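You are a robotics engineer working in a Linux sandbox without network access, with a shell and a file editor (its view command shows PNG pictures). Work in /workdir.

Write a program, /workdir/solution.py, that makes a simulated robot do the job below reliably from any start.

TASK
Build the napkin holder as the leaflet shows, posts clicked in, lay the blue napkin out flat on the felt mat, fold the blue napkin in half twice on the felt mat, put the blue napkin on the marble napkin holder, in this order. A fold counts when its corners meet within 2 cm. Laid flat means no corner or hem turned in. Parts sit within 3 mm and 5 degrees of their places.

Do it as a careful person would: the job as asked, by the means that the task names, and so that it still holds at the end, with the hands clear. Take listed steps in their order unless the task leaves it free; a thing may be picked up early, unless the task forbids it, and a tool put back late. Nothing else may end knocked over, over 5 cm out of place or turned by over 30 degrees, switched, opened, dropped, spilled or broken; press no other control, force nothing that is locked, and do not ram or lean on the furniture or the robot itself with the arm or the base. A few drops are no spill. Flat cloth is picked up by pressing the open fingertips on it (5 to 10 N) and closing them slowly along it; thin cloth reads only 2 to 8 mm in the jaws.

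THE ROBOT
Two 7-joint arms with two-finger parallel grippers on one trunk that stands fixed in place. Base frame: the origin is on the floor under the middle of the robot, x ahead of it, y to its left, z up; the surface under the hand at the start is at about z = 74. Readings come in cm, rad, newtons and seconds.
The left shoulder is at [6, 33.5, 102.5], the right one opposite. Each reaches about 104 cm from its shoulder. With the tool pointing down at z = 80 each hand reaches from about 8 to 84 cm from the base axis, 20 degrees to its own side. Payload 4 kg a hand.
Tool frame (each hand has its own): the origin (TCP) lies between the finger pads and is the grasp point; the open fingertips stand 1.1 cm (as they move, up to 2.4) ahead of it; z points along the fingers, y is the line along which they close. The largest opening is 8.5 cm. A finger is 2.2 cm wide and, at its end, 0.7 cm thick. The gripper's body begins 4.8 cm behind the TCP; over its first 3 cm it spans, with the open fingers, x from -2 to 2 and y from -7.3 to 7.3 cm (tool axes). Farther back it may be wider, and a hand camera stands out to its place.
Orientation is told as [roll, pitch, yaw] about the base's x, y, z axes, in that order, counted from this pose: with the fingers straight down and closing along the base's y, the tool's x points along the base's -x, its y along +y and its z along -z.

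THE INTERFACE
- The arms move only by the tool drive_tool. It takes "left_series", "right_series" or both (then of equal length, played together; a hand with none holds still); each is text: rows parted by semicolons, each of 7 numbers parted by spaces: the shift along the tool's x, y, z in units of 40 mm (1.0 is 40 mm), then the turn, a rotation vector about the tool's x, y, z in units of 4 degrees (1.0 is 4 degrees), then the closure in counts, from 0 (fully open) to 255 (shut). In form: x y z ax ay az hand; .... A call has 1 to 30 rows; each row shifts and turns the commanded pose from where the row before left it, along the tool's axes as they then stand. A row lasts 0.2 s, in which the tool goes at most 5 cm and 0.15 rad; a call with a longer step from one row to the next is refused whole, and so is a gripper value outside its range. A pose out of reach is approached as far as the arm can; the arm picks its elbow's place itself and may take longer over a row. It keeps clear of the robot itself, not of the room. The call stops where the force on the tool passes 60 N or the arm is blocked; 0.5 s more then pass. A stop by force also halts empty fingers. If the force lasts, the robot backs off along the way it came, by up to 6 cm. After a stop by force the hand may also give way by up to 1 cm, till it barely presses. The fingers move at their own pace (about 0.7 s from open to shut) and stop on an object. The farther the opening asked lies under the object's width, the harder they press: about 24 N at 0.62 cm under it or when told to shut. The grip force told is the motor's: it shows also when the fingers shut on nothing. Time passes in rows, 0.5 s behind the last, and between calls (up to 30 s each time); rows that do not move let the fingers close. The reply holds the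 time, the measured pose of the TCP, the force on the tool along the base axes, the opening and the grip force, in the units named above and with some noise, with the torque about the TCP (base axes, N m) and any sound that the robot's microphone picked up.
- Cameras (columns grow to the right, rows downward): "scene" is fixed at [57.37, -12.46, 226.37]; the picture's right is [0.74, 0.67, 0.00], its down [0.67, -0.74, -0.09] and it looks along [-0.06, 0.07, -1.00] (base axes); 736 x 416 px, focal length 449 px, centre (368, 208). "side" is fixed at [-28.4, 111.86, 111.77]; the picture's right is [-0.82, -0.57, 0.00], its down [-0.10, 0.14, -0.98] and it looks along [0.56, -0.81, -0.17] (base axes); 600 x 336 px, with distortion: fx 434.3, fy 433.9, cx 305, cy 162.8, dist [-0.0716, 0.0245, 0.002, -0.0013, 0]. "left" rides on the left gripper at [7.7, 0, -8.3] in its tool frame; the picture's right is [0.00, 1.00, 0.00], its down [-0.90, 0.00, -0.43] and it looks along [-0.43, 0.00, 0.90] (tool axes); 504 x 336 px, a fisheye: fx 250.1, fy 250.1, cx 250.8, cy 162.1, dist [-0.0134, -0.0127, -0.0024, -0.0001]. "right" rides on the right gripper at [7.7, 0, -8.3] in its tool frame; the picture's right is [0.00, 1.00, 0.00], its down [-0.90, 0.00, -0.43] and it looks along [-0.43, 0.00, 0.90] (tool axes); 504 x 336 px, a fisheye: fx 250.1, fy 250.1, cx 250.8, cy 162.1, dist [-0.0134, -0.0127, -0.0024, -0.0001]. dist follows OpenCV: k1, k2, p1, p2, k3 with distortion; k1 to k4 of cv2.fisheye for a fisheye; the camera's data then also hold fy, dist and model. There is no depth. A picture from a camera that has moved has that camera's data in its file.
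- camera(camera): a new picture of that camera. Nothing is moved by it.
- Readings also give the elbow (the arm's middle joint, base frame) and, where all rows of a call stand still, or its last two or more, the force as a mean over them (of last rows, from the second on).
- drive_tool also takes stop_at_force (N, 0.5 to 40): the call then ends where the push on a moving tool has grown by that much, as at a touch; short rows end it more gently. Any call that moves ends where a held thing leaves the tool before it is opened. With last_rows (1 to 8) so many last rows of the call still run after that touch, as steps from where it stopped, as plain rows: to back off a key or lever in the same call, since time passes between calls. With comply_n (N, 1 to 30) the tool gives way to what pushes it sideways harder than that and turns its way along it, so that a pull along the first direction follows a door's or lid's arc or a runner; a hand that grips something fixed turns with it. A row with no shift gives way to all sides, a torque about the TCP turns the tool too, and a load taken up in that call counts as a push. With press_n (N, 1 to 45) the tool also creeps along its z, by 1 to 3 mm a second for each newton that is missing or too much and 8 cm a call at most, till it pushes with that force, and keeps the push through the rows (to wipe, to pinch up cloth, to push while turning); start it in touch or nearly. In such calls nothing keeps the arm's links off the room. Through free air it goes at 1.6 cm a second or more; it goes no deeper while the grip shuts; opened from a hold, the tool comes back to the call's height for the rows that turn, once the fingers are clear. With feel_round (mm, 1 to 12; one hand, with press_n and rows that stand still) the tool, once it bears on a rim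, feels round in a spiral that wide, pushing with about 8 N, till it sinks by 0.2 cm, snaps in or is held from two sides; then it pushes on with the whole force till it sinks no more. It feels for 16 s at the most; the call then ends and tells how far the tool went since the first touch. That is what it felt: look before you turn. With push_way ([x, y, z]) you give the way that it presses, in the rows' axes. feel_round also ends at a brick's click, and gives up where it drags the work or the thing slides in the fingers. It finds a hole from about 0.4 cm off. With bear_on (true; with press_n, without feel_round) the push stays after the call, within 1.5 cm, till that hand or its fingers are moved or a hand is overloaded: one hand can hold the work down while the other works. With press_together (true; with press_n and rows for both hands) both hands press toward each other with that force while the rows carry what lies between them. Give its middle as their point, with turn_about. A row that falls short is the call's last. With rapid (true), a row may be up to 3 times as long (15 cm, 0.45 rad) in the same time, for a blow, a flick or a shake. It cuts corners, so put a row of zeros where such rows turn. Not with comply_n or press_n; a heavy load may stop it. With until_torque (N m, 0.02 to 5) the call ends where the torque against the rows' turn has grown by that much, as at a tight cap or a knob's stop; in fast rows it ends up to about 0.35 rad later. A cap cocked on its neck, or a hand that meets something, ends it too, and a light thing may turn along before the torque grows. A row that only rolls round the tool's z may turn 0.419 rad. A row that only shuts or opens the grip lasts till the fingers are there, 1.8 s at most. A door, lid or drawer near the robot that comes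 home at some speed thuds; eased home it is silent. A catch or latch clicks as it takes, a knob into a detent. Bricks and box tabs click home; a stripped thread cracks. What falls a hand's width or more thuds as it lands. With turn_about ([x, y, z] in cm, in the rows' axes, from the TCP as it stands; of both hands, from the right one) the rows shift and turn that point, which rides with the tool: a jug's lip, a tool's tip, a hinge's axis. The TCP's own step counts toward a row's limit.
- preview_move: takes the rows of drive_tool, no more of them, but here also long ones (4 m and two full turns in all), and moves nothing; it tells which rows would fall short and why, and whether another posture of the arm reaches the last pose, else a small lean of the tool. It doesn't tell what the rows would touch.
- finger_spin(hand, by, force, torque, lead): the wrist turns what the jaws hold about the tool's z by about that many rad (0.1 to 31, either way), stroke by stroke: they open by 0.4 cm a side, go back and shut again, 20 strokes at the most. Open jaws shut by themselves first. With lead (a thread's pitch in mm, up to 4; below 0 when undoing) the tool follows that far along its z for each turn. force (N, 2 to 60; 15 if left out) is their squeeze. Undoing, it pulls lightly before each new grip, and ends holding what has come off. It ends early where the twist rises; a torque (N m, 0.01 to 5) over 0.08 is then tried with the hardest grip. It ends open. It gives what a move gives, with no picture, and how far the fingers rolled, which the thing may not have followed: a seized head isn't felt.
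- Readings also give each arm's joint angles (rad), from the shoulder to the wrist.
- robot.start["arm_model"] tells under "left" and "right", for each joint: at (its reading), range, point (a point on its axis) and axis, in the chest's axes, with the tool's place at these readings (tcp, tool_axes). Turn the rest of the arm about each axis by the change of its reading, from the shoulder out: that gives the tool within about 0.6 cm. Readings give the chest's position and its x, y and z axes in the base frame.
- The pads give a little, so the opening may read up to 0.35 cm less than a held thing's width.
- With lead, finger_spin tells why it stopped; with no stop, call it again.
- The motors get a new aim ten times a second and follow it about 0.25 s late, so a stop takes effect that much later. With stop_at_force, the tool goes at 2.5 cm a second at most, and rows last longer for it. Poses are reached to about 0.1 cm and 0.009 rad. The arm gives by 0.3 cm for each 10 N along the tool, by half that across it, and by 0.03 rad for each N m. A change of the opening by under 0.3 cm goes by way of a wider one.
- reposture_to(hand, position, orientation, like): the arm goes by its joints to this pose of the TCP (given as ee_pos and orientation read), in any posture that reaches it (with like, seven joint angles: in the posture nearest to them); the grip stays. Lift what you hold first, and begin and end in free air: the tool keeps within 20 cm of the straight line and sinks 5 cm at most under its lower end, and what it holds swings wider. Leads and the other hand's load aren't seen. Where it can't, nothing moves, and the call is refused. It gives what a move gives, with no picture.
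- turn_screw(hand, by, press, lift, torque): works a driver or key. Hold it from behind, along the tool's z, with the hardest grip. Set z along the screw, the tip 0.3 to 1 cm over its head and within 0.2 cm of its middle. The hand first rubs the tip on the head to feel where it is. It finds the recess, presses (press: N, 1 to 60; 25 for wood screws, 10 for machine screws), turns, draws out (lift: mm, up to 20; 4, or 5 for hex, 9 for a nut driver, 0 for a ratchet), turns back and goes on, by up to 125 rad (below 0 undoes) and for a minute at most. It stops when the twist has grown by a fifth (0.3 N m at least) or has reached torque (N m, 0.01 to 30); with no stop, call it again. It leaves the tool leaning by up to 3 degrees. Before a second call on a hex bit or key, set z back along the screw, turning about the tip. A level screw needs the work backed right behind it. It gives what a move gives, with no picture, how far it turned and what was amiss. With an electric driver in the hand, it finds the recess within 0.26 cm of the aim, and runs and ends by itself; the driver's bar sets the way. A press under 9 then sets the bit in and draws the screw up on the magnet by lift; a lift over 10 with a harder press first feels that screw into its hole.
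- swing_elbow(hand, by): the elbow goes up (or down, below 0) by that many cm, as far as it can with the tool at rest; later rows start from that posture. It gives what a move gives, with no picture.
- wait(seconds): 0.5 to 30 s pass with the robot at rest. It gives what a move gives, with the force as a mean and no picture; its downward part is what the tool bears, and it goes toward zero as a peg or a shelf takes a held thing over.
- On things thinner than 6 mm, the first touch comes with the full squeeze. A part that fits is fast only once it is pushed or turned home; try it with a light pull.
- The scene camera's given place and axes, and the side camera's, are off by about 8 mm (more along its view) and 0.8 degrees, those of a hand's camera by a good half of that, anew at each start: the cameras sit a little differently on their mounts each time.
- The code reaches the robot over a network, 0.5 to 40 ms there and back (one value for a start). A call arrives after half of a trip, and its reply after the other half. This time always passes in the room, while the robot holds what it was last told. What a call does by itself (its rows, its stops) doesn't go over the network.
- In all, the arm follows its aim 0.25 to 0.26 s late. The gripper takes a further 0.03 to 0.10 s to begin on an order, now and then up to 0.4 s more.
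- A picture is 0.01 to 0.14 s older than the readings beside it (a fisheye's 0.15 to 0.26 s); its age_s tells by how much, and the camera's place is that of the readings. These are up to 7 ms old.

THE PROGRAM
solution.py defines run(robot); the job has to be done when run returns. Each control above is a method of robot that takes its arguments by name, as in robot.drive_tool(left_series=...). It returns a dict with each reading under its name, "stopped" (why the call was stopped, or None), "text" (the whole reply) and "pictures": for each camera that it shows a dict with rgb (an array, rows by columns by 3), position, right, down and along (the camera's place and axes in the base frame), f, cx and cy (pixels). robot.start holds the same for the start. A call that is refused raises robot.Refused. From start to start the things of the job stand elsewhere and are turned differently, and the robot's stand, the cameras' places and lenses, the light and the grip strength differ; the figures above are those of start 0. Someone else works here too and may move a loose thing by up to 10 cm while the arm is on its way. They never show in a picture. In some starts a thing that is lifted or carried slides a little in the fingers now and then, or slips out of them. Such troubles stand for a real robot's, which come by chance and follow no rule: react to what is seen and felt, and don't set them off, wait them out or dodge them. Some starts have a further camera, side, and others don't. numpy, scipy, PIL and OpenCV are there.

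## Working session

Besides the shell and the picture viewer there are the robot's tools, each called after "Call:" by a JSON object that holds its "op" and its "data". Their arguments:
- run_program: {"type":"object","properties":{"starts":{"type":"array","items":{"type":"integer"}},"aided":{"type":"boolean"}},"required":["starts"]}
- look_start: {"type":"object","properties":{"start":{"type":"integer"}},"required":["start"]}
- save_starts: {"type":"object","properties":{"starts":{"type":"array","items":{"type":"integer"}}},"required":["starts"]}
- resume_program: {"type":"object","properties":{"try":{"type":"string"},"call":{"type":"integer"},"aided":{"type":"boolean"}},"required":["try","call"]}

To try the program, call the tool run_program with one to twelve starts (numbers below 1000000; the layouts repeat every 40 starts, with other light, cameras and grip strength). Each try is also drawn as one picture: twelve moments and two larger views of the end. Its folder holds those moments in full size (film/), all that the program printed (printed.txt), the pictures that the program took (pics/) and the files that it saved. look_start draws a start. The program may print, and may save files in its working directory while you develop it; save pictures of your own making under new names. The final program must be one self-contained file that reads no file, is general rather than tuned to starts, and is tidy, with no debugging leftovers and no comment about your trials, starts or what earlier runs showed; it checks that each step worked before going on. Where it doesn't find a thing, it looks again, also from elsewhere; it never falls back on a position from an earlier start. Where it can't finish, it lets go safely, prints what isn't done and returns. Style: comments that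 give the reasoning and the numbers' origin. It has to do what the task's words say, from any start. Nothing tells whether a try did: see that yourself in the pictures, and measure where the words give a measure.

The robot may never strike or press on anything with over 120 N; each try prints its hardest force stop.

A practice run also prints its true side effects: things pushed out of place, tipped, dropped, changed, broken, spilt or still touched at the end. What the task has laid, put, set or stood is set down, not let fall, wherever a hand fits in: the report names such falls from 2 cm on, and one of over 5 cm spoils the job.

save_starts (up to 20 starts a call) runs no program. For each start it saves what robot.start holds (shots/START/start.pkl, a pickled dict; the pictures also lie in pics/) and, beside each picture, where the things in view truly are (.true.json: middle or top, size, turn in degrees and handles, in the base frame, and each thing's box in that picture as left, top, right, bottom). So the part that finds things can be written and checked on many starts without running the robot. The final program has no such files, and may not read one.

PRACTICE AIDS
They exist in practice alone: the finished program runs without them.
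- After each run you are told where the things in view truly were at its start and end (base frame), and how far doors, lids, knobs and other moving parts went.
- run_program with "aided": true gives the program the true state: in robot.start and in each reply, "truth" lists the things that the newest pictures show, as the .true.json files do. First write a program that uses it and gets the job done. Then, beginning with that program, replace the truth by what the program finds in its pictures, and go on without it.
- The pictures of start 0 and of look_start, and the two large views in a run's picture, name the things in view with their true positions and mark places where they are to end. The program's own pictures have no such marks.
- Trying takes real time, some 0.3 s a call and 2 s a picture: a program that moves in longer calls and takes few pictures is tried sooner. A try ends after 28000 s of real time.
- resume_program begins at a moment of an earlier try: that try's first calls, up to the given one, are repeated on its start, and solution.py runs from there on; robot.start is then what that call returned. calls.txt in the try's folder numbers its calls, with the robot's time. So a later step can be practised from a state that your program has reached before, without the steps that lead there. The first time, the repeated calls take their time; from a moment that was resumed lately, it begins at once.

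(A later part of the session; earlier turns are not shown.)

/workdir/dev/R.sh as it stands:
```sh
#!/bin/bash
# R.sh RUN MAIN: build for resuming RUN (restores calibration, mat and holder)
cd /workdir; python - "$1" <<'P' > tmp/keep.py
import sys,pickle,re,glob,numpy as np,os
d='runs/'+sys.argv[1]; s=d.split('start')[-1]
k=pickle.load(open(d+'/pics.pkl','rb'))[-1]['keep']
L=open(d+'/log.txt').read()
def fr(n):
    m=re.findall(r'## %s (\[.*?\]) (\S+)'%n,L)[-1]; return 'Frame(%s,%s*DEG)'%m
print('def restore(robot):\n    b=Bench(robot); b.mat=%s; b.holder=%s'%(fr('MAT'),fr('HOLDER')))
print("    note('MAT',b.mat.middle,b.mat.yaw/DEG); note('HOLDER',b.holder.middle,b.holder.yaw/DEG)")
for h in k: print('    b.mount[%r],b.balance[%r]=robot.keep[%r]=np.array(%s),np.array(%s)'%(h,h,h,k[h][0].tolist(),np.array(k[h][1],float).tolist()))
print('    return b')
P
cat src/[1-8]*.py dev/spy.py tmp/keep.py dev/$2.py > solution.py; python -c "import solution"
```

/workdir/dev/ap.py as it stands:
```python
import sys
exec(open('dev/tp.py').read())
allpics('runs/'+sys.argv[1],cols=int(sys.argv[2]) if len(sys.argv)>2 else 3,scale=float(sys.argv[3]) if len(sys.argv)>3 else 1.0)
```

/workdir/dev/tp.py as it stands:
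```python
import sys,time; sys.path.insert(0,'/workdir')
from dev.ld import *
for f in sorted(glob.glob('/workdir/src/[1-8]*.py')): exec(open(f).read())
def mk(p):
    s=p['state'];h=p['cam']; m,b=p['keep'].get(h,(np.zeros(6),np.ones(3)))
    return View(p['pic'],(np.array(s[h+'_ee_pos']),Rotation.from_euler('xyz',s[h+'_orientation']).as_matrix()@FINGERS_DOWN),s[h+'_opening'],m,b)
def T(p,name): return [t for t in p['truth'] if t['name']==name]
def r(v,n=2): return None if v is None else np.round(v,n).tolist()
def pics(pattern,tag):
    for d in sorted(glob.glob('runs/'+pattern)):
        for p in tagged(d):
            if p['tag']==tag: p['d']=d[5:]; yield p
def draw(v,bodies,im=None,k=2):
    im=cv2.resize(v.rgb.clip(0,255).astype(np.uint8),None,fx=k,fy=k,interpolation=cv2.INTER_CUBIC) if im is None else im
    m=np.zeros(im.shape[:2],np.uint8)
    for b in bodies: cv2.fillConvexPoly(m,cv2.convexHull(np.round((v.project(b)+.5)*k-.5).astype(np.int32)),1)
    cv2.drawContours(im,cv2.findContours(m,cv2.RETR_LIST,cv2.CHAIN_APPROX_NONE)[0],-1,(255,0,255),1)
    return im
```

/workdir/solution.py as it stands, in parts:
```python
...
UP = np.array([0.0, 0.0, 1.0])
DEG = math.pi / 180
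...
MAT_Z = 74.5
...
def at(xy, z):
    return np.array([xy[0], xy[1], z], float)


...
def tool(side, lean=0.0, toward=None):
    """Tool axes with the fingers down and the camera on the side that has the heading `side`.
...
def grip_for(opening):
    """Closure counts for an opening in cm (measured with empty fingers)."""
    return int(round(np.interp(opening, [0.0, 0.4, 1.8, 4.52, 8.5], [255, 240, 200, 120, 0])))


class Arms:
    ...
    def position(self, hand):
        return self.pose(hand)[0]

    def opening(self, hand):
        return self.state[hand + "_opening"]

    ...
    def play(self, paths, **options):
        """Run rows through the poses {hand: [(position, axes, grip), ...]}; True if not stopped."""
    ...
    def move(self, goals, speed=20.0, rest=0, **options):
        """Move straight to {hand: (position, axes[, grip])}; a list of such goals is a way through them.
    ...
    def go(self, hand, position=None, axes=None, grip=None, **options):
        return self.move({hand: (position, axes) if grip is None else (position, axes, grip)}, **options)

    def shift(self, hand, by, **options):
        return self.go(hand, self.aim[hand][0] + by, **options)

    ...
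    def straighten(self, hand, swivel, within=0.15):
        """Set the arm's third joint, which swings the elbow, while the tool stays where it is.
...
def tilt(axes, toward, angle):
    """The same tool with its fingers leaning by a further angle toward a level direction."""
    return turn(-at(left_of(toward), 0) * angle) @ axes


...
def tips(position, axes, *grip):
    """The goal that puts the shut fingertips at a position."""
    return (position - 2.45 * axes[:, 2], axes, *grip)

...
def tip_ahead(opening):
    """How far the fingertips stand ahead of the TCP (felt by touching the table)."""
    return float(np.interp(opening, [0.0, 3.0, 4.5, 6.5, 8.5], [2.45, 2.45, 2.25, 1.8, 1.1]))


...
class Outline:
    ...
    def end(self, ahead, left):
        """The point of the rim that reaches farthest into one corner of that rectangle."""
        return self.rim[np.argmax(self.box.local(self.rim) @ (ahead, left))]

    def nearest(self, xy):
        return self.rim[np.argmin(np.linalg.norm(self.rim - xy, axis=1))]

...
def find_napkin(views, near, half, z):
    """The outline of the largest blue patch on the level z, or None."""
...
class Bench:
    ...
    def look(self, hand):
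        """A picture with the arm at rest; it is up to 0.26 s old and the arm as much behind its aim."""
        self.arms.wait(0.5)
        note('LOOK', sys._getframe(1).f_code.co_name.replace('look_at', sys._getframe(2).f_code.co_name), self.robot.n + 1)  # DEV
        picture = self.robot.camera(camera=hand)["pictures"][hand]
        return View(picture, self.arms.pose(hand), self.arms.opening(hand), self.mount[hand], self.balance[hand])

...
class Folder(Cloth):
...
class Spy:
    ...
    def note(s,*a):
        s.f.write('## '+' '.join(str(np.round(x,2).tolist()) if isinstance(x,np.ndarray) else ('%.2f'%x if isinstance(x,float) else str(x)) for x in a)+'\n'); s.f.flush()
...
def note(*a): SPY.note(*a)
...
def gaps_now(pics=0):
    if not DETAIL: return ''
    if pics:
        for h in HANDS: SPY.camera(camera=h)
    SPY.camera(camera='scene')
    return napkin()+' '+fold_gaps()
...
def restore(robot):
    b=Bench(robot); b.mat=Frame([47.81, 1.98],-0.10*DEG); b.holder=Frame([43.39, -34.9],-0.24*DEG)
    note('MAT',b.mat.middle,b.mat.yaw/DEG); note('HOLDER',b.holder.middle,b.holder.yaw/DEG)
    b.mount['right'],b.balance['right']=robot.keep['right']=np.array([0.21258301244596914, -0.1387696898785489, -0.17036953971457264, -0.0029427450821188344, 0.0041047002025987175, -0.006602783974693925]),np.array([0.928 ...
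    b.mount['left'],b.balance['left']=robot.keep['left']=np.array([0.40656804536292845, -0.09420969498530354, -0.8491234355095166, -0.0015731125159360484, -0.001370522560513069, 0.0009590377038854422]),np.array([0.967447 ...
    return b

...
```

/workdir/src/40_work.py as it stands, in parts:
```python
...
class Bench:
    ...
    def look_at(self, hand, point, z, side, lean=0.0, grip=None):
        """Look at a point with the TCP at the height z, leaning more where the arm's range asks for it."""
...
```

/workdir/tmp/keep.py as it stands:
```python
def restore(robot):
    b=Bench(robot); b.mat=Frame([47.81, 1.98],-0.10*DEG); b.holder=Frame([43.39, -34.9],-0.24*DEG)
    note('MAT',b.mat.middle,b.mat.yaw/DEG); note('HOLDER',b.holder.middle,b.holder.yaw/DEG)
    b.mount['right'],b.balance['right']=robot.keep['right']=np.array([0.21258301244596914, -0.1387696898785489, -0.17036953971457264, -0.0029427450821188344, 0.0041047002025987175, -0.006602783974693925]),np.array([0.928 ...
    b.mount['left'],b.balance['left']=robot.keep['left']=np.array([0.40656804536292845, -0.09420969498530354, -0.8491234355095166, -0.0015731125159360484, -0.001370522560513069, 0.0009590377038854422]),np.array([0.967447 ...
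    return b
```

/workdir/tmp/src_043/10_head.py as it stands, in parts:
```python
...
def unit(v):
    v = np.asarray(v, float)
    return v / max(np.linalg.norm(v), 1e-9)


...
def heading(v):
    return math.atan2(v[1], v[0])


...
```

```bash
cd /workdir && for r in 035 036 037 038 039 040; do echo "== $r"; grep -h '^##' runs/${r}_*/log.txt | cut -c1-220 | tail -12; done; cat dev/c22.py dev/c23.py
```

```text
== 035
## LOOK s10 16
## LOOK s10 17
## STATE s10 [[44.9, 15.2, 75.0], [47.6, -20.8, 75.0], [47.6, -21.0, 74.6], [44.7, 15.5, 74.6]] 0.45 top 83.60 edges [0.54, 36.1, 0.45, 36.62]
## AT 17
## LOOK s12 19
## LOOK s12 20
## STATE s12 [[44.9, 15.2, 75.0], [47.6, -20.8, 75.0], [47.6, -21.0, 74.6], [44.7, 15.5, 74.6]] 0.45 top 83.60 edges [0.54, 36.1, 0.45, 36.62]
## AT 20
## LOOK s14 22
## LOOK s14 23
## STATE s14 [[44.9, 15.2, 75.0], [47.6, -20.8, 75.0], [47.6, -21.0, 74.6], [44.7, 15.5, 74.6]] 0.45 top 83.60 edges [0.54, 36.1, 0.45, 36.62]
## AT 23
== 036
## LOOK mid2 17
## LOOK mid2 18
## STATE mid [[44.1, 14.0, 74.9], [45.6, -2.9, 86.2], [45.0, -3.0, 85.1], [44.4, 14.9, 74.6]] 0.31 top 86.70 edges [0.99, 20.39, 1.26, 20.76]
## LOOK down2 20
## LOOK down2 21
## STATE down2 [[44.3, 15.3, 75.0], [45.5, 12.6, 77.3], [45.0, 12.5, 76.2], [44.4, 14.9, 74.6]] 0.26 top 77.60 edges [0.57, 3.74, 1.21, 2.95]
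## DOWN AT 21
## LOOK up2 25
## LOOK up2 26
## LOOK f2 29
## STATE f2 [[44.3, 15.4, 74.7], [45.9, 15.8, 75.0], [45.5, 14.9, 74.9], [44.4, 14.9, 74.6]] 0.26 top 76.00 edges [0.52, 1.68, 0.99, 1.14]
## F2 AT 29
== 037
## LOOK down 7
## LOOK k0.6 9
## STATE k [[44.3, 15.3, 74.7], [45.8, 15.7, 75.0], [45.5, 14.7, 74.9], [44.4, 14.9, 74.6]] 0.25 top 76.80 edges [0.42, 1.58, 1.05, 1.16]
## LOOK k1.0 11
## STATE k [[44.3, 15.3, 74.7], [45.8, 15.7, 75.0], [45.4, 14.6, 74.9], [44.4, 14.9, 74.6]] 0.24 top 77.00 edges [0.42, 1.58, 1.17, 1.09]
## LOOK up 15
## LOOK up 16
## STATE up [[43.9, 9.0, 79.0], [46.2, 10.0, 79.0], [46.6, 10.8, 80.6], [47.5, 4.7, 78.0]] 0.08 top 96.90 edges [5.7, 2.51, 1.83, 6.69]
## LOOK down 19
## STATE down [[43.9, 0.0, 75.2], [46.6, 0.8, 75.8], [46.6, -0.9, 76.5], [48.3, -3.3, 74.6]] 0.23 top 78.00 edges [5.53, 2.88, 1.84, 3.5]
## LOOK end 23
## STATE end [[43.9, -0.1, 75.1], [46.5, 0.2, 76.1], [46.6, -1.6, 76.6], [48.2, -3.5, 74.6]] 0.24 top 77.70 edges [5.5, 2.8, 1.87, 3.19]
== 038
## STATE begin [[44.3, 15.4, 74.7], [45.9, 15.8, 75.0], [45.5, 14.9, 74.9], [44.4, 14.9, 74.6]] 0.26 top 76.00 edges [0.52, 1.68, 0.99, 1.14]
## LOOK held 7
## STATE held [[44.3, 15.4, 74.7], [45.8, 15.7, 75.0], [45.4, 14.7, 74.9], [44.4, 15.0, 74.6]] 0.24 top 77.20 edges [0.42, 1.56, 1.08, 1.09]
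## LOOK s-5 9
## STATE s [[44.5, 12.3, 74.9], [46.3, 11.2, 74.9], [45.9, 10.3, 74.9], [44.5, 12.3, 74.6]] 0.26 top 78.60 edges [0.3, 2.11, 0.98, 2.46]
## LOOK s-10 11
## STATE s [[44.6, 7.5, 74.9], [46.4, 6.4, 74.9], [46.0, 5.4, 74.9], [44.6, 7.5, 74.6]] 0.26 top 78.80 edges [0.3, 2.11, 1.08, 2.54]
## LOOK s-17 13
## STATE s [[44.8, 0.1, 74.9], [46.6, -0.9, 74.9], [46.2, -1.9, 74.9], [44.8, 0.1, 74.6]] 0.26 top 78.80 edges [0.3, 2.06, 1.08, 2.46]
## AT 13
## LOOK end 18
## STATE end [[44.6, -0.6, 74.9], [45.8, -2.6, 75.0], [45.3, -3.9, 75.0], [44.8, -0.3, 74.6]] 0.27 top 76.70 edges [0.47, 2.33, 1.39, 3.66]
== 039
## snap False
## LOOK x 61
## LOOK x 79
## LOOK done 93
## LOOK x 94
## brass rail [58.6, -51.7, 82.3] 0
## brass rail [58.5, -28.3, 82.3] 0
## brass post [46.8, -51.7, 79.5] 0
## brass post [46.8, -28.3, 79.5] 0
## brass post [70.2, -28.3, 79.5] 0
## brass post [70.2, -51.7, 79.5] 0
## AT 94
== 040
## LOOK y7 16
## STATE y7 [[50.9, -21.0, 74.6], [52.2, -21.2, 74.8], [51.4, -22.5, 74.9], [50.8, -21.1, 74.6]] 0.17 top 86.90 edges [0.14, 1.33, 1.53, 1.55]
## LOOK y1 18
## STATE y1 [[50.4, -26.3, 78.0], [52.0, -25.2, 78.6], [51.0, -25.3, 80.5], [50.4, -27.1, 77.5]] 0.19 top 85.70 edges [0.94, 2.03, 2.15, 3.55]
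## LOOK y-4 20
## STATE y-4 [[51.0, -28.3, 75.9], [52.8, -28.3, 76.1], [51.9, -29.7, 76.0], [51.0, -27.8, 75.7]] 0.23 top 83.10 edges [0.54, 1.81, 1.67, 2.12]
## LOOK y-7 22
## STATE y-7 [[50.9, -30.3, 75.9], [52.7, -30.3, 76.1], [51.7, -31.7, 76.0], [50.9, -29.9, 75.7]] 0.25 top 80.20 edges [0.45, 1.81, 1.72, 1.99]
## LOOK open 24
## STATE open [[50.9, -30.3, 75.9], [52.7, -30.3, 76.1], [51.7, -31.6, 76.0], [50.9, -29.9, 75.7]] 0.25 top 79.80 edges [0.45, 1.81, 1.64, 1.9]
## LOOK end 27
## STATE end [[50.9, -30.3, 75.9], [52.7, -30.3, 76.1], [51.7, -31.6, 76.0], [50.9, -29.9, 75.7]] 0.26 top 78.30 edges [0.45, 1.81, 1.64, 1.9]
def main(robot):
    A=Arms(robot); L,R='left','right'; D=DEG
    A.grip[R]=255
    look(robot,'x','scene'); mx,my,_=robot.things('felt mat')[0]['top']
    C=rep(robot,'begin')
    o=np.argsort(C[:,1]); a=C[o[:2],:2].mean(0); b=C[o[2:],:2].mean(0)
    u=unit(b-a); w=-left_of(u); sd=heading(w); u3=at(u,0); w3=at(w,0)
    p=tip(A,R); V=A.aim[R][1]
    A.go(L,*tips(at(a+(-5,3),82),tool(sd,35*D),0))
    for s,z,dx in ((2,4,0),(4,6,0),(6,7.5,0),(8,9,0),(10,10,0),(12,10,0),(14,9,0)):
        A.go(R,*tips(p+u3*s+UP*z+w3*dx,tilt(tilt(V,u,-min(z*5,40)*D),w,-10*D)),speed=8,rest=2); look(robot,'s%d'%s,L); look(robot,'s%d'%s,R); rep(robot,'s%d'%s); note('AT',robot.n)
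def main(robot):
    A=Arms(robot); L,R='left','right'; D=DEG
    A.grip[R]=255
    look(robot,'x','scene'); mx,my,_=robot.things('felt mat')[0]['top']
    C=rep(robot,'begin')
    o=np.argsort(C[:,1]); a=C[o[:2],:2].mean(0); b=C[o[2:],:2].mean(0)
    u=unit(b-a); w=-left_of(u); sd=heading(w); u3=at(u,0); w3=at(w,0)
    p=tip(A,R); V=A.aim[R][1]
    V2=tilt(V,w,-10*D)
    A.go(R,*tips(p+UP*0.6,V2),speed=8)
    op=4.0; deep=2.6
    L0=tool(sd,20*D); LL=tilt(L0,u,-3*D)
    c=a+w*1.6+u*(deep-op/2)
    A.go(L,*tips(at(c,82),LL,grip_for(op))); A.go(L,*tips(at(c,75.8),LL),speed=10)
    A.go(L,*tips(at(c,73.8),LL),speed=3,stop_at_force=2)
    A.go(L,rest=3,press_n=5,bear_on=True)
    pin=at(a+w*1.6+u*deep,74.6); r=norm(pin-p)
    def arc(s,z): return pin+u3*s+UP*z+w3*math.sqrt(r*r-s*s-z*z)
    def half(k): return tilt(tool(sd+(90-180*k)*D),w,-10*D*(1-k))
    A.move([{R:tips(arc(s,z),half(k))} for s,z,k in ((-1,4,0),(2,7,.2),(5,8,.4))],speed=8,rest=2)
    look(robot,'s',L); look(robot,'s',R); rep(robot,'s'); note(A.force(L),A.force(R))
    A.go(R,*tips(arc(8,7),half(.5)),speed=8,rest=2)
    look(robot,'s',L); look(robot,'s',R); rep(robot,'s'); note(A.force(L),A.force(R))
    q=A.position(L)
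    A.aim[L]=(q,A.aim[L][1])
    A.play({L:[(q+u3*k*op/2+UP*0.25*min(1,2*k),LL,grip_for(op*(1-k))) for k in np.r_[np.linspace(0,1,8)[1:],1,1]]})
    look(robot,'shut',L); look(robot,'shut',R); rep(robot,'shut')
    P={L:pin[:2],R:p[:2]}; span=(b-a)@u
    Q={h:P[h]+u*(span-2*((P[h]-a)@u)) for h in HANDS}
    W=[{L:tips(at(P[L]+(Q[L]-P[L])*k,74.6+z),L0),R:tips(at(P[R]+(Q[R]-P[R])*k,74.6+z*1.05),half(t))} for k,z,t in ((.25,8,.5),(.5,10,.65),(.75,5,.9),(.92,1.7,1),(1,.9,1))]
    A.move(W[:2],speed=10,rest=2)
    for h in HANDS: look(robot,'mid2',h)
    rep(robot,'mid')
    A.move(W[2:],speed=10,rest=2)
    for h in HANDS: look(robot,'down2',h)
    rep(robot,'down2'); note('DOWN AT',robot.n)
    A.play({L:[(A.aim[L][0]+u3*k*1.5,A.aim[L][1],grip_for(3*min(k,1))) for k in (.33,.66,1,1.33,1.66,2,2.4,2.8)]})
    let_go(A,[R],w)
    A.move({h:(A.aim[h][0]+UP*6,None) for h in HANDS},rest=2)
    for h in HANDS: look(robot,'up2',h)
    A.go(L,[35,40,100],tool(0))
    A.go(R,[mx-20,my+7,90],tool(0,20*D),0,rest=2); look(robot,'f2',R)
    C=rep(robot,'f2'); note('F2 AT',robot.n)
```

```bash
cd /workdir && cat dev/c25.py dev/c26.py; grep -v LOOK runs/040_start1/log.txt | cut -c1-230 | head -24
```

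```text
def main(robot):
    A=Arms(robot); H='right'
    look(robot,'x','scene')
    hx,hy,_=robot.things('marble napkin holder')[0]['top']; mx,my,_=robot.things('felt mat')[0]['top']
    A.go(H,[50,-25,100],tool(60*DEG))
    G=tool(125*DEG,-15*DEG)
    socks=[(-11.75,-11.75),(-11.75,11.75),(11.75,11.75),(11.75,-11.75)]
    posts=[(78.1,-34.2),(78.0,-39.7),(77.9,-45.2),(77.9,-50.7)]
    for c,s in zip(posts,socks):
        sd=60 if s[0]<0 else 125
        s=np.array(s)+(hx,hy)
        A.go(H,at(c,90),G,grip_for(3.0))
        A.settle(H,at(c,85),G)
        A.go(H,at(c,78.8),G,speed=8)
        A.go(H,grip=255,rest=1)
        A.shift(H,UP*12,speed=8)
        S=tool(sd*DEG,-15*DEG)
        A.go(H,at(s,91),S)
        A.settle(H,at(s,85),S)
        A.go(H,at(s,79.3),S,speed=3,stop_at_force=12); note('snap',A.heard('snap'))
        A.go(H,grip=grip_for(3.0),rest=1); A.shift(H,UP*11)
    A.go(H,[hx-5,hy,100],tool(0,20*DEG))
    for side in (-1,1):
        look(robot,'x',H)
        r=sorted([t for t in robot.things('brass rail') if t['centre'][2]<77],key=lambda t:t['centre'][1])[0]
        a=wrap(r['yaw']*DEG,math.pi); c=np.array(r['centre'][:2])+way(a)*3.2
        A.go(H,at(c,90),tool(a),grip_for(3.0))
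        A.settle(H,at(c,80),tool(a))
        A.go(H,at(c,78.15),speed=6); A.go(H,grip=255,rest=1)
        A.shift(H,UP*12,speed=10)
        g=np.array([hx+3.2,hy+side*11.75])
        A.go(H,at(g,89),tool(0)); A.settle(H,at(g,86.4),tool(0))
        A.shift(H,-UP*2.6,speed=2,stop_at_force=10)
        A.go(H,grip=grip_for(3.0),rest=1); A.shift(H,UP*8)
        A.go(H,[hx-5,hy,100],tool(0,20*DEG))
    A.go(H,[hx-12,hy+15,100],tool(0,20*DEG),0,rest=2); look(robot,'done',H); look(robot,'x','scene')
    for t in robot.things('brass rail')+robot.things('brass post'): note(t['name'],t['centre'],t['tilt'])
    note('AT',robot.n)
def spine_grip(A,S,u,a=2.8,gap=0.8):
    R='right'; op=a+gap; u3=at(u,0)
    ax=tilt(tool(heading(u)-90*DEG),u,3*DEG)
    c=S+u*(a-op/2)
    A.go(R,*tips(at(c,80),ax,grip_for(op)),rest=2)
    A.go(R,*tips(at(c,75.6),ax),speed=10); A.go(R,*tips(at(c,73.6),ax),speed=3,stop_at_force=3)
    ks=np.r_[0,0,np.linspace(0,1,9)[1:],1]
    A.play({R:[(A.aim[R][0]+u3*k*op/2*0.95,A.aim[R][1],grip_for(op*(1-k))) for k in ks]},press_n=5)
    A.go(R,A.position(R)+UP*0.3,rest=2)
def main(robot):
    A=Arms(robot); L,R='left','right'; D=DEG
    look(robot,'x','scene'); mx,my,_=robot.things('felt mat')[0]['top']; hx,hy,_=robot.things('marble napkin holder')[0]['top']
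    C=rep(robot,'begin')
    A.go(L,[32,-8,97],tool(-40*D,35*D),0)
    u=np.array([0,1.]); S=np.array([53.4,-2.6])
    A.go(R,[45,-25,100],tool(0)); A.go(L,[30,25,97],tool(-40*D,35*D),0)
    spine_grip(A,S,u); p=tip(A,R); look(robot,'held',R); rep(robot,'held')
    T=tool(0)
    A.move([{R:tips(np.array(q),T)} for q in ((hx-3,p[1]-4,75.6),(hx,p[1]-10,75.6),(hx,hy+23,75.6))],speed=6,rest=2); look(robot,'dragged',R); rep(robot,'dragged')
    note('AT',robot.n)
    def ln(a): return tilt(T,-u,a*D)
    for y,z,a in ((15,84,0),(7,84,0),(1,83,0),(-4,80,10),(-7,76.3,22)):
        A.go(R,*tips(np.array([hx,hy+y,z]),ln(a)),speed=6,rest=2); look(robot,'y%d'%y,R); rep(robot,'y%d'%y)
    A.go(R,grip=grip_for(2.0),rest=2); look(robot,'open',R); rep(robot,'open')
    A.shift(R,np.array([0,3,9.]),speed=8)
    A.go(R,[hx-14,hy,95],tool(0,20*D),0,rest=2); look(robot,'end',R)
    C=rep(robot,'end')
1 pic#0 scene ([[44.3, 15.4, 74.7], [45.9, 15.8, 75.0], [45.5, 14.9, 74.9], [44.4, 14.9, 74.6]], 0.26)
## STATE begin [[44.3, 15.4, 74.7], [45.9, 15.8, 75.0], [45.5, 14.9, 74.9], [44.4, 14.9, 74.6]] 0.26 top 76.00 edges [0.52, 1.68, 0.99, 1.14]
2 466.5 (3) drive  | L [32.23, -7.86, 96.97] [-0.2, 34.9, 139.7] F[-0.4, 1.1, -0.4] o8.53/0 e26,144 q-0.3,0.9,0.4,-1.2 
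3 467.6 (4) drive  | R [44.92, -24.82, 100.12] [-0.1, 0.1, -179.8] F[0.1, 0.3, 0.6] o8.48/0 e-36,143 q-0.5,0.1,1.2,-0.4 
4 472.6 (6) drive  | L [30.68, 16.63, 97.37] [-0.1, 34.9, 139.7] F[0.4, 0.2, 0.0] o8.53/0 e56,136 q-2.2,1.2,0.7,-1.2 left hand out of reach, approached as far as the arm can: row 7 (row 7: joint 4 at its end (1 is at the shoulder)
5 475.2 (8) drive  | R [53.37, -1.53, 82.52] [-2.8, 0.0, -179.8] F[0.1, -0.9, 0.4] o3.62/0 e-23,130 q-0.4,0.3,1.0,-0.8 
6 476.4 (9) drive  | R [53.28, -1.56, 77.97] [-2.8, 0.0, -179.8] F[0.3, 0.1, -1.1] o3.62/0 e-22,128 q-0.4,0.3,0.9,-0.8 
7 477.8 (14) drive {'stop_at_force': 3} | R [53.26, -1.55, 76.94] [-2.9, 0.1, -179.8] F[0.0, 0.2, 1.7] o3.62/0 e-21,128 q-0.4,0.3,0.8,-0.8 stopped in row 4 (right hand): FORCE
8 480.6 (27) drive {'press_n': 5} | R [53.44, -0.07, 77.1] [-2.8, 0.0, -180.0] F[0.8, -2.5, 5.8] o0.46/3 e-21,128 q-0.4,0.3,0.9,-0.8 
9 481.7 (31) drive  | R [53.34, 0.09, 77.31] [-2.8, 0.0, 180.0] F[1.1, 0.5, 0.4] o0.22/30 e-21,128 q-0.4,0.3,0.9,-0.8 
10 pic#1 right ([[44.3, 15.3, 74.7], [45.8, 15.7, 75.0], [45.5, 14.6, 74.9], [44.4, 14.9, 74.6]], 0.24)
## STATE held [[44.3, 15.3, 74.7], [45.8, 15.7, 75.0], [45.5, 14.6, 74.9], [44.4, 14.9, 74.6]] 0.24 top 78.10 edges [0.42, 1.58, 1.14, 1.18]
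11 486.0 (49) drive  | R [58.46, -16.85, 77.97] [-0.3, 0.2, -179.9] F[0.2, -0.2, -0.3] o0.22/30 e-31,130 q-0.3,0.4,0.9,-0.6 
12 pic#2 right ([[50.0, -0.3, 74.8], [51.7, -0.3, 75.0], [51.3, -1.5, 74.9], [49.9, -0.5, 74.6]], 0.25)
## STATE dragged [[50.0, -0.3, 74.8], [51.7, -0.3, 75.0], [51.3, -1.5, 74.9], [49.9, -0.5, 74.6]] 0.25 top 78.40 edges [0.3, 1.71, 1.27, 1.75]
## AT 12
13 489.0 (64) drive  | R [58.51, -24.92, 86.24] [-0.1, -0.1, -179.9] F[0.0, 0.5, 0.1] o0.22/30 e-36,134 q-0.4,0.3,1.0,-0.4 
14 pic#3 right ([[50.7, -12.7, 74.8], [52.3, -12.6, 75.0], [51.9, -13.7, 75.1], [50.6, -12.8, 74.6]], 0.19)
## STATE y15 [[50.7, -12.7, 74.8], [52.3, -12.6, 75.0], [51.9, -13.7, 75.1], [50.6, -12.8, 74.6]] 0.19 top 86.70 edges [0.24, 1.62, 1.17, 1.66]
15 491.4 (80) drive  | R [58.46, -32.86, 86.19] [-0.1, -0.1, -179.9] F[0.6, 0.5, 0.6] o0.22/29 e-40,134 q-0.4,0.3,1.0,-0.2 
16 pic#4 right ([[50.9, -21.0, 74.6], [52.2, -21.2, 74.8], [51.4, -22.5, 74.9], [50.8, -21.1, 74.6]], 0.17)
## STATE y7 [[50.9, -21.0, 74.6], [52.2, -21.2, 74.8], [51.4, -22.5, 74.9], [50.8, -21.1, 74.6]] 0.17 top 86.90 edges [0.14, 1.33, 1.53, 1.55]
17 493.5 (94) drive  | R [58.43, -38.93, 85.16] [-0.1, -0.2, -179.9] F[0.3, -0.3, 0.0] o0.22/30 e-44,133 q-0.4,0.3,1.0,-0.1 
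18 pic#5 right ([[50.4, -26.3, 78.0], [52.0, -25.2, 78.6], [51.0, -25.3, 80.5], [50.4, -27.1, 77.5]], 0.19)
```

```bash
cd /workdir && cat > dev/m6.py <<'E'

DETAIL=1
def grab(f,hand,edge,inward,side,op,deep,force,tl=3,stay=1.0,n=14):
    A=f.arms
    axes=tilt(tool(side),inward,tl*DEG); c=edge+inward*(deep-op/2); dz=2.45-tip_ahead(op)
    f.side[hand]=0.0
    A.move({hand:tips(at(c,MAT_Z+7),axes,grip_for(op))})
    A.move({hand:tips(at(c,MAT_Z+1.4-dz),axes)},speed=10)
    A.shift(hand,-UP*2.8,speed=3,stop_at_force=3)
    p=A.aim[hand][0]
    ks=np.r_[0,0,np.linspace(0,1,n),1,1]
    A.play({hand:[(p+at(inward*k*op/2*stay,tip_ahead(op*(1-k))-tip_ahead(op)),axes,grip_for(op*(1-k))) for k in ks]},press_n=force)
    A.move({hand:(A.position(hand)+UP*0.3,None)},rest=2)
    note('GRAB',A.opening(hand),gaps_now(1),f.bench.robot.n)
def main(robot):
    b=restore(robot); f=Folder(b); A=f.arms
    o=find_napkin([b.look('left')],b.mat.middle,30,MAT_Z+0.3); note('START',gaps_now())
    box=o.box; back=o.nearest((o.end(-1,-1)+o.end(1,-1))/2)
    A.straighten('left',0.0)
    A.go('left',*tips(at(back+(-19,8),MAT_Z+5),tool(-20*DEG,45*DEG),0))
    exec(open('/dev/null').read())
    EXPERIMENT
E
cat > dev/X.sh <<'E'
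#!/bin/bash
# X.sh RUN MAIN: like R.sh, with EXPERIMENT replaced by stdin
cd /workdir; python - $2 3<&0 <<'P'
import sys,os
code=os.fdopen(3).read()
s=open('dev/%s.py'%sys.argv[1]).read().replace("    exec(open('/dev/null').read())\n","").replace('    EXPERIMENT\n',''.join('    '+l+'\n' for l in code.strip('\n').split('\n')))
open('dev/_x.py','w').write(s)
P
dev/R.sh $1 _x
E
chmod +x dev/X.sh; dev/X.sh 048_start3 m6 <<'E'
grab(f,'right',back,box.left,box.yaw,7.0,6.0,8)
A.shift('right',UP*4,speed=5,rest=2); note('UP',A.opening('right'),gaps_now(1))
A.shift('right',at(-box.left*10,-2),speed=8,rest=2); note('DRAG',A.opening('right'),gaps_now(1))
E
tail -12 solution.py
```

```text
    A.play({hand:[(p+at(inward*k*op/2*stay,tip_ahead(op*(1-k))-tip_ahead(op)),axes,grip_for(op*(1-k))) for k in ks]},press_n=force)
    A.move({hand:(A.position(hand)+UP*0.3,None)},rest=2)
    note('GRAB',A.opening(hand),gaps_now(1),f.bench.robot.n)
def main(robot):
    b=restore(robot); f=Folder(b); A=f.arms
    o=find_napkin([b.look('left')],b.mat.middle,30,MAT_Z+0.3); note('START',gaps_now())
    box=o.box; back=o.nearest((o.end(-1,-1)+o.end(1,-1))/2)
    A.straighten('left',0.0)
    A.go('left',*tips(at(back+(-19,8),MAT_Z+5),tool(-20*DEG,45*DEG),0))
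    grab(f,'right',back,box.left,box.yaw,7.0,6.0,8)
    A.shift('right',UP*4,speed=5,rest=2); note('UP',A.opening('right'),gaps_now(1))
    A.shift('right',at(-box.left*10,-2),speed=8,rest=2); note('DRAG',A.opening('right'),gaps_now(1))
```

Call:
{"op": "resume_program", "data": {"try": "048_start3", "call": 388, "aided": true}}

```text
start 3: the program ran to its end; ended at 610 s after 21 calls; force stops 0; side effects: nh napkin is still touched; picture: runs/053_start3/film.png
truly, at the start (base frame, cm): brass rail middle [42.4, 4.8, 75.0], turned 21.0 degrees; brass rail middle [46.8, -6.3, 75.0], turned 9.0 degrees; brass post middle [65.0, -24.4, 78.3], turned 93.0 degrees; brass post middle [65.2, -29.9, 78.3], turned 93.0 degrees; brass post middle [65.4, -35.4, 78.3], turned 93.0 degrees; brass post middle [65.7, -40.9, 78.3], turned 93.0 degrees; blue napkin middle [44.2, 38.3, 76.4], its own corners [[38.2, 38.1, 74.5], [45.7, 27.9, 74.2], [41.2, 33.4, 80.0], [39.7, 52.3, 74.1]], 17% lying open; felt mat top [47.8, 2.0, 74.5], turned -90.0 degrees; marble napkin holder top [43.5, -35.0, 75.5], turned -90.0 degrees; napkin holder middle [43.5, -35.0, 75.4], turned -90.0 degrees; post block middle [65.3, -32.6, 74.8], turned 3.0 degrees; napkin holder leaflet middle [79.1, -31.0, 87.3], turned -90.0 degrees
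truly, at the end (base frame, cm): brass rail middle [43.4, -23.3, 82.3], turned 0.0 degrees; brass rail middle [43.6, -46.7, 82.3], turned 0.0 degrees; brass post middle [31.8, -23.3, 79.5], turned 28.0 degrees; brass post middle [55.2, -23.3, 79.5], turned 93.0 degrees; brass post middle [55.2, -46.7, 79.5], turned 93.0 degrees; blue napkin middle [52.4, 4.5, 75.3], its own corners [[43.7, 13.6, 74.8], [43.7, 13.5, 74.7], [43.3, 10.8, 75.2], [44.1, 12.2, 74.9]], 23% lying open; felt mat top [47.8, 2.0, 74.5], turned -90.0 degrees; marble napkin holder top [43.5, -35.0, 75.5], turned -90.0 degrees; post block middle [65.1, -32.7, 74.8], turned 3.0 degrees; napkin holder middle [43.5, -35.0, 75.4], turned -90.0 degrees; napkin holder leaflet middle [79.1, -31.0, 87.3], turned -90.0 degrees
```

```bash
cd /workdir; grep -v -e LOOK -e 'pic#' runs/053_start3/log.txt | cut -c1-200; python dev/ap.py 053_start3 3 1.0
```

```text
## MAT [47.81, 1.98] -0.10
## HOLDER [43.39, -34.9] -0.24
1 587.6 (1) wait {'seconds': 0.5} | L [43.83, 12.45, 93.94] [0.0, 19.9, 179.9] F[0.4, 0.0, 0.2] o8.46/0 e20,143 q0.9,-0.1,0.6,-0.4 | R [29.88, -33.84, 103.82] [-0.2, 0.0, -179.9] F[-0.7, -0.2, 0.1] o8
## START T[[43.2, 21.2, 74.7], [43.3, 20.8, 74.6], [43.3, 20.3, 75.5], [43.6, 20.9, 75.0]] 0.26 gaps[0.4, 0.5, 0.6, 0.8, 1.0, 1.2]
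4 590.7 (4) repos  | L [43.84, 12.47, 93.99] [0.1, 20.1, 179.9] F[0.0, 0.1, 0.9] o8.53/0 e27,143 q0.0,0.3,0.6,-0.9 
5 593.5 (5) drive  | L [37.62, 12.11, 87.19] [2.1, 32.6, 170.1] F[-0.8, 0.5, 0.3] o8.53/0 e12,139 q1.2,1.1,-0.3,-1.7 left hand out of reach, approached as far as the arm can: row 3 (row 3: joint 4 at 
6 597.3 (8) drive  | R [53.06, 5.29, 83.95] [-2.8, 0.0, -177.3] F[0.4, 0.8, -1.0] o6.99/0 e-13,130 q0.0,-0.1,1.1,-0.6 
7 598.7 (8) drive  | R [53.03, 5.22, 77.55] [-2.8, 0.0, -177.4] F[0.4, -0.3, 0.6] o6.99/0 e-12,127 q0.0,-0.1,0.9,-0.6 
8 600.0 (11) drive {'stop_at_force': 3} | R [52.94, 5.28, 76.27] [-2.7, 0.0, -177.3] F[-0.9, -1.1, 0.9] o7.03/0 e-12,126 q0.0,-0.1,0.9,-0.6 stopped in row 4 (right hand): FORCE
9 604.1 (28) drive {'press_n': 8} | R [52.96, 8.64, 77.08] [-3.2, 0.5, -176.9] F[0.1, -3.0, 7.6] o1.23/21 e-10,126 q0.0,-0.1,0.9,-0.6 
10 605.2 (32) drive  | R [52.75, 8.72, 77.13] [-3.2, 0.2, -176.8] F[1.1, -1.5, 1.2] o1.17/20 e-10,125 q0.0,-0.1,1.0,-0.6 
## GRAB 1.17 T[[43.1, 21.2, 74.7], [43.2, 20.7, 74.6], [43.1, 20.1, 75.2], [43.5, 21.0, 74.8]] 0.21 gaps[0.5, 0.5, 0.5, 0.9, 1.1, 1.2] 13
14 607.8 (43) drive  | R [52.77, 8.85, 81.13] [-3.2, -0.2, -176.7] F[0.2, 0.2, -0.4] o1.17/20 e-11,127 q0.0,-0.1,1.0,-0.6 
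## UP 1.17 T[[43.1, 21.3, 74.7], [43.2, 20.7, 74.6], [42.9, 20.0, 75.2], [43.5, 21.1, 74.9]] 0.21 gaps[0.5, 0.6, 0.6, 1.0, 1.3, 1.4]
18 610.2 (55) drive  | R [53.35, -1.07, 79.11] [-3.2, -0.2, -176.8] F[0.4, 0.3, -0.7] o1.17/20 e-16,130 q0.0,-0.1,0.9,-0.5 
## DRAG 1.17 T[[43.7, 13.6, 74.8], [43.7, 13.5, 74.7], [43.3, 10.8, 75.2], [44.1, 12.2, 74.9]] 0.23 gaps[0.1, 1.4, 1.5, 1.6, 2.8, 2.9]
```

View /workdir/tmp/a.png

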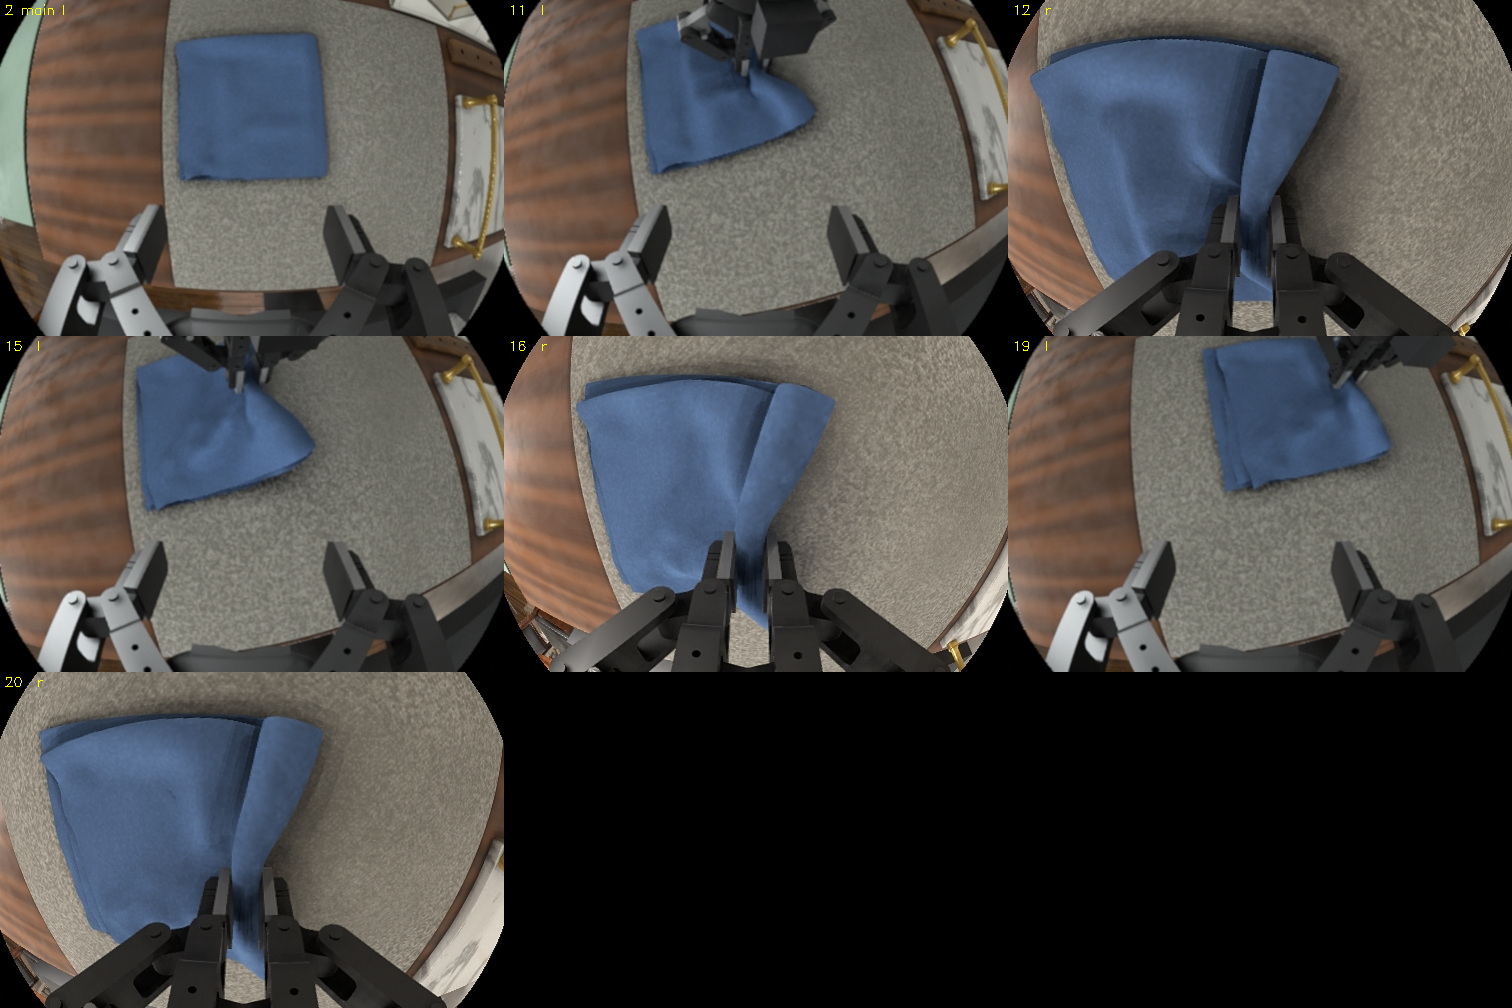

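```bash
cd /workdir && cat > dev/m7.py <<'E'

DETAIL=1
def comb(f,hand,xy,by,force,z,axes,grip=255):
    A=f.arms
    A.go(hand,*tips(at(xy,z+11),axes,grip)); A.go(hand,*tips(at(xy,z+1.8),axes),speed=10)
    A.shift(hand,-UP*2.5,speed=3,stop_at_force=1.5)
    A.go(hand,A.aim[hand][0]+at(by,0),speed=3,press_n=force,rest=1)
    note('COMBED',gaps_now(1))
    A.shift(hand,UP*10,speed=10)
def main(robot):
    b=restore(robot); f=Folder(b); A=f.arms
    note('START',gaps_now())
    EXPERIMENT
E
dev/X.sh 052_start3 m7 <<'E'
ax=tilt(tool(-90*DEG),np.array([0,1.]),15*DEG)
comb(f,'right',np.array([38,-31.]),(0.9,2.5),2,76,ax)
comb(f,'right',np.array([38.9,-30.5]),(0.9,2.5),2,76,ax)
b.look_at('right',at((40,-28),76),88,0,10*DEG,0); note('END',gaps_now())
E
tail -3 runs/052_start3/calls.txt | cut -c1-100
```

```text
414 620.7 s drive_tool
415 621.7 s wait
416 621.8 s camera
```

Call:
{"op": "resume_program", "data": {"try": "052_start3", "call": 416, "aided": true}}

```text
start 3: the program ran to its end; ended at 642 s after 21 calls; force stops 0; side effects: none; picture: runs/054_start3/film.png
truly, at the start (base frame, cm): brass rail middle [42.4, 4.8, 75.0], turned 21.0 degrees; brass rail middle [46.8, -6.3, 75.0], turned 9.0 degrees; brass post middle [65.0, -24.4, 78.3], turned 93.0 degrees; brass post middle [65.2, -29.9, 78.3], turned 93.0 degrees; brass post middle [65.4, -35.4, 78.3], turned 93.0 degrees; brass post middle [65.7, -40.9, 78.3], turned 93.0 degrees; blue napkin middle [44.2, 38.3, 76.4], its own corners [[38.2, 38.1, 74.5], [45.7, 27.9, 74.2], [41.2, 33.4, 80.0], [39.7, 52.3, 74.1]], 17% lying open; felt mat top [47.8, 2.0, 74.5], turned -90.0 degrees; marble napkin holder top [43.5, -35.0, 75.5], turned -90.0 degrees; napkin holder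 middle [43.5, -35.0, 75.4], turned -90.0 degrees; post block middle [65.3, -32.6, 74.8], turned 3.0 degrees; napkin holder leaflet middle [79.1, -31.0, 87.3], turned -90.0 degrees
truly, at the end (base frame, cm): brass rail middle [43.4, -23.3, 82.3], turned 0.0 degrees; brass rail middle [43.6, -46.7, 82.3], turned 0.0 degrees; brass post middle [31.8, -46.7, 79.5], turned 27.0 degrees; brass post middle [31.8, -23.3, 79.5], turned 28.0 degrees; brass post middle [55.2, -23.3, 79.5], turned 93.0 degrees; brass post middle [55.2, -46.7, 79.5], turned 93.0 degrees; blue napkin middle [44.2, -29.6, 75.9], its own corners [[38.9, -18.0, 74.6], [38.8, -18.2, 74.6], [38.1, -20.2, 76.2], [40.1, -18.3, 74.8]], 26% lying open; felt mat top [47.8, 2.0, 74.5], turned -90.0 degrees; marble napkin holder top [43.5, -35.0, 75.5], turned -90.0 degrees; napkin holder middle [43.5, -35.0, 75.4], turned -90.0 degrees; post block middle [65.1, -32.7, 74.8], turned 3.0 degrees; napkin holder leaflet middle [79.1, -31.0, 87.3], turned -90.0 degrees; brass band middle [46.0, 74.0, 74.6], turned -90.0 degrees
```

```bash
cd /workdir; grep -v -e LOOK -e 'pic#' runs/054_start3/log.txt | cut -c1-170; sed -i 's/^    A.go(.left.,\*tips(at(back+(-19,8).*$/    pass/' dev/m6.py; dev/X.sh 048_start3 m6 <<'E'
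c=o.end(-1,1); inw=unit(box.ahead-box.left)
A.go('right',[62,-8,95],tool(100*DEG,35*DEG),0)
grab(f,'left',c,inw,heading(inw)+90*DEG,7.0,6.0,8)
A.shift('left',UP*6,speed=5,rest=2); note('UP',A.opening('left'),gaps_now(1))
A.shift('left',at(inw*6,20),speed=10,rest=2); note('HANG',A.opening('left'),gaps_now(1))
p=A.aim['left'][0]; z=p[2]-26
A.move([{'left':(at(p[:2]+inw*s,z+h),None)} for s,h in ((4,24),(0,14),(-6,5),(-11,0.5))],speed=10,rest=2); note('DOWN',A.opening('left'),gaps_now(1))
p,ax=A.aim['left']
A.play({'left':[(p-at(inw,0)*k*3.5,ax,grip_for(1.2+5.8*k)) for k in np.r_[np.linspace(0,1,9)[1:],1]]}); note('OPEN',gaps_now(1))
A.shift('left',UP*10,speed=10); note('END',gaps_now(1))
E
```

```text
## MAT [47.81, 1.98] -0.10
## HOLDER [43.39, -34.9] -0.24
## START T[[35.7, -21.4, 76.0], [35.8, -21.5, 75.9], [34.6, -25.2, 76.5], [37.0, -21.5, 76.2]] 0.27 gaps[0.2, 1.2, 1.3, 3.9, 4.0, 4.4]
2 624.7 (2) drive  | R [38.01, -31.67, 89.47] [0.1, -15.1, 89.9] F[-0.4, -0.6, 1.1] o0.01/17 e-30,142 q0.6,-0.5,0.9,-0.9 
3 626.2 (3) drive  | R [38.06, -31.75, 80.24] [0.1, -15.1, 90.1] F[-0.3, -0.7, -0.4] o0.01/16 e-31,139 q0.4,-0.8,0.7,-0.6 
4 627.9 (7) drive {'stop_at_force': 1.5} | R [38.1, -31.7, 78.45] [0.0, -15.1, 90.1] F[-0.8, -0.3, 2.6] o0.01/17 e-32,137 q0.4,-0.9,0.6,-0.5 stopped in row 5 (right hand)
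5 629.6 (14) drive {'press_n': 2} | R [39.03, -29.21, 78.38] [-0.1, -15.1, 90.1] F[-1.0, -1.1, 2.0] o0.01/17 e-30,137 q0.4,-0.9,0.6,-0.6 
## COMBED T[[37.5, -19.4, 75.7], [37.6, -19.5, 75.6], [36.3, -22.6, 76.5], [38.8, -19.6, 75.9]] 0.26 gaps[0.2, 1.2, 1.3, 3.5, 3.5, 4.0]
9 631.2 (21) drive  | R [38.96, -29.29, 88.43] [-0.1, -15.1, 90.1] F[0.7, 0.2, -0.2] o0.01/17 e-30,142 q0.5,-0.6,0.9,-0.9 
10 631.9 (22) drive  | R [38.82, -31.24, 89.34] [-0.1, -15.2, 89.6] F[0.2, 0.0, -0.2] o0.01/16 e-30,142 q0.6,-0.6,0.9,-0.9 
11 633.4 (23) drive  | R [38.84, -31.05, 80.1] [0.1, -15.1, 89.6] F[0.8, 0.3, 0.0] o0.01/17 e-31,138 q0.4,-0.8,0.7,-0.6 
12 635.0 (26) drive {'stop_at_force': 1.5} | R [38.86, -31.11, 78.43] [-0.1, -15.1, 89.6] F[0.6, -1.2, 1.2] o0.01/16 e-32,137 q0.4,-0.9,0.6,-0.5 stopped in row 5 (right h
13 636.7 (33) drive {'press_n': 2} | R [39.78, -28.65, 78.43] [0.0, -15.1, 89.6] F[-0.3, -0.2, 1.4] o0.01/16 e-30,137 q0.4,-0.9,0.6,-0.6 
## COMBED T[[38.9, -18.0, 74.6], [38.8, -18.2, 74.6], [38.1, -20.2, 76.2], [40.1, -18.3, 74.8]] 0.26 gaps[0.2, 1.3, 1.3, 2.7, 2.8, 3.1]
17 638.5 (40) drive  | R [39.79, -28.67, 88.45] [-0.1, -15.1, 89.6] F[0.1, -0.9, 0.2] o0.01/17 e-29,142 q0.5,-0.6,0.9,-0.9 
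18 641.4 (41) drive  | R [36.02, -27.97, 88.09] [0.0, 9.9, -179.7] F[-0.8, 0.6, 0.2] o8.52/0 e-31,144 q0.3,-0.0,0.5,-0.1 
19 642.4 (42) wait {'seconds': 0.5} | L [37.91, 44.07, 105.99] [-0.3, 0.4, 179.8] F[0.7, 0.1, 0.0] o8.52/0 e33,145 q0.3,-0.0,1.3,0.4 | R [36.03, -28.0, 88.08] [0.0, 9.9, 
## END T[[38.9, -18.0, 74.6], [38.8, -18.2, 74.6], [38.1, -20.2, 76.2], [40.1, -18.3, 74.8]] 0.26 gaps[0.2, 1.3, 1.3, 2.7, 2.8, 3.1]
```

Call:
{"op": "resume_program", "data": {"try": "048_start3", "call": 388, "aided": true}}

```text
start 3: the program ran to its end; ended at 618 s after 33 calls; force stops 0; side effects: none; picture: runs/055_start3/film.png
truly, at the start (base frame, cm): brass rail middle [42.4, 4.8, 75.0], turned 21.0 degrees; brass rail middle [46.8, -6.3, 75.0], turned 9.0 degrees; brass post middle [65.0, -24.4, 78.3], turned 93.0 degrees; brass post middle [65.2, -29.9, 78.3], turned 93.0 degrees; brass post middle [65.4, -35.4, 78.3], turned 93.0 degrees; brass post middle [65.7, -40.9, 78.3], turned 93.0 degrees; blue napkin middle [44.2, 38.3, 76.4], its own corners [[38.2, 38.1, 74.5], [45.7, 27.9, 74.2], [41.2, 33.4, 80.0], [39.7, 52.3, 74.1]], 17% lying open; felt mat top [47.8, 2.0, 74.5], turned -90.0 degrees; marble napkin holder top [43.5, -35.0, 75.5], turned -90.0 degrees; napkin holder middle [43.5, -35.0, 75.4], turned -90.0 degrees; post block middle [65.3, -32.6, 74.8], turned 3.0 degrees; napkin holder leaflet middle [79.1, -31.0, 87.3], turned -90.0 degrees
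truly, at the end (base frame, cm): brass rail middle [43.4, -23.3, 82.3], turned 0.0 degrees; brass rail middle [43.6, -46.7, 82.3], turned 0.0 degrees; brass post middle [31.8, -23.3, 79.5], turned 28.0 degrees; brass post middle [55.2, -23.3, 79.5], turned 93.0 degrees; brass post middle [55.2, -46.7, 79.5], turned 93.0 degrees; blue napkin middle [48.2, 15.5, 75.0], its own corners [[41.9, 22.6, 75.0], [42.4, 21.4, 74.5], [40.9, 23.1, 76.8], [42.1, 22.4, 75.6]], 24% lying open; felt mat top [47.8, 2.0, 74.5], turned -90.0 degrees; marble napkin holder top [43.5, -35.0, 75.5], turned -90.0 degrees; napkin holder leaflet middle [79.1, -31.0, 87.3], turned -90.0 degrees; post block middle [65.1, -32.7, 74.8], turned 3.0 degrees; napkin holder middle [43.5, -35.0, 75.4], turned -90.0 degrees
```

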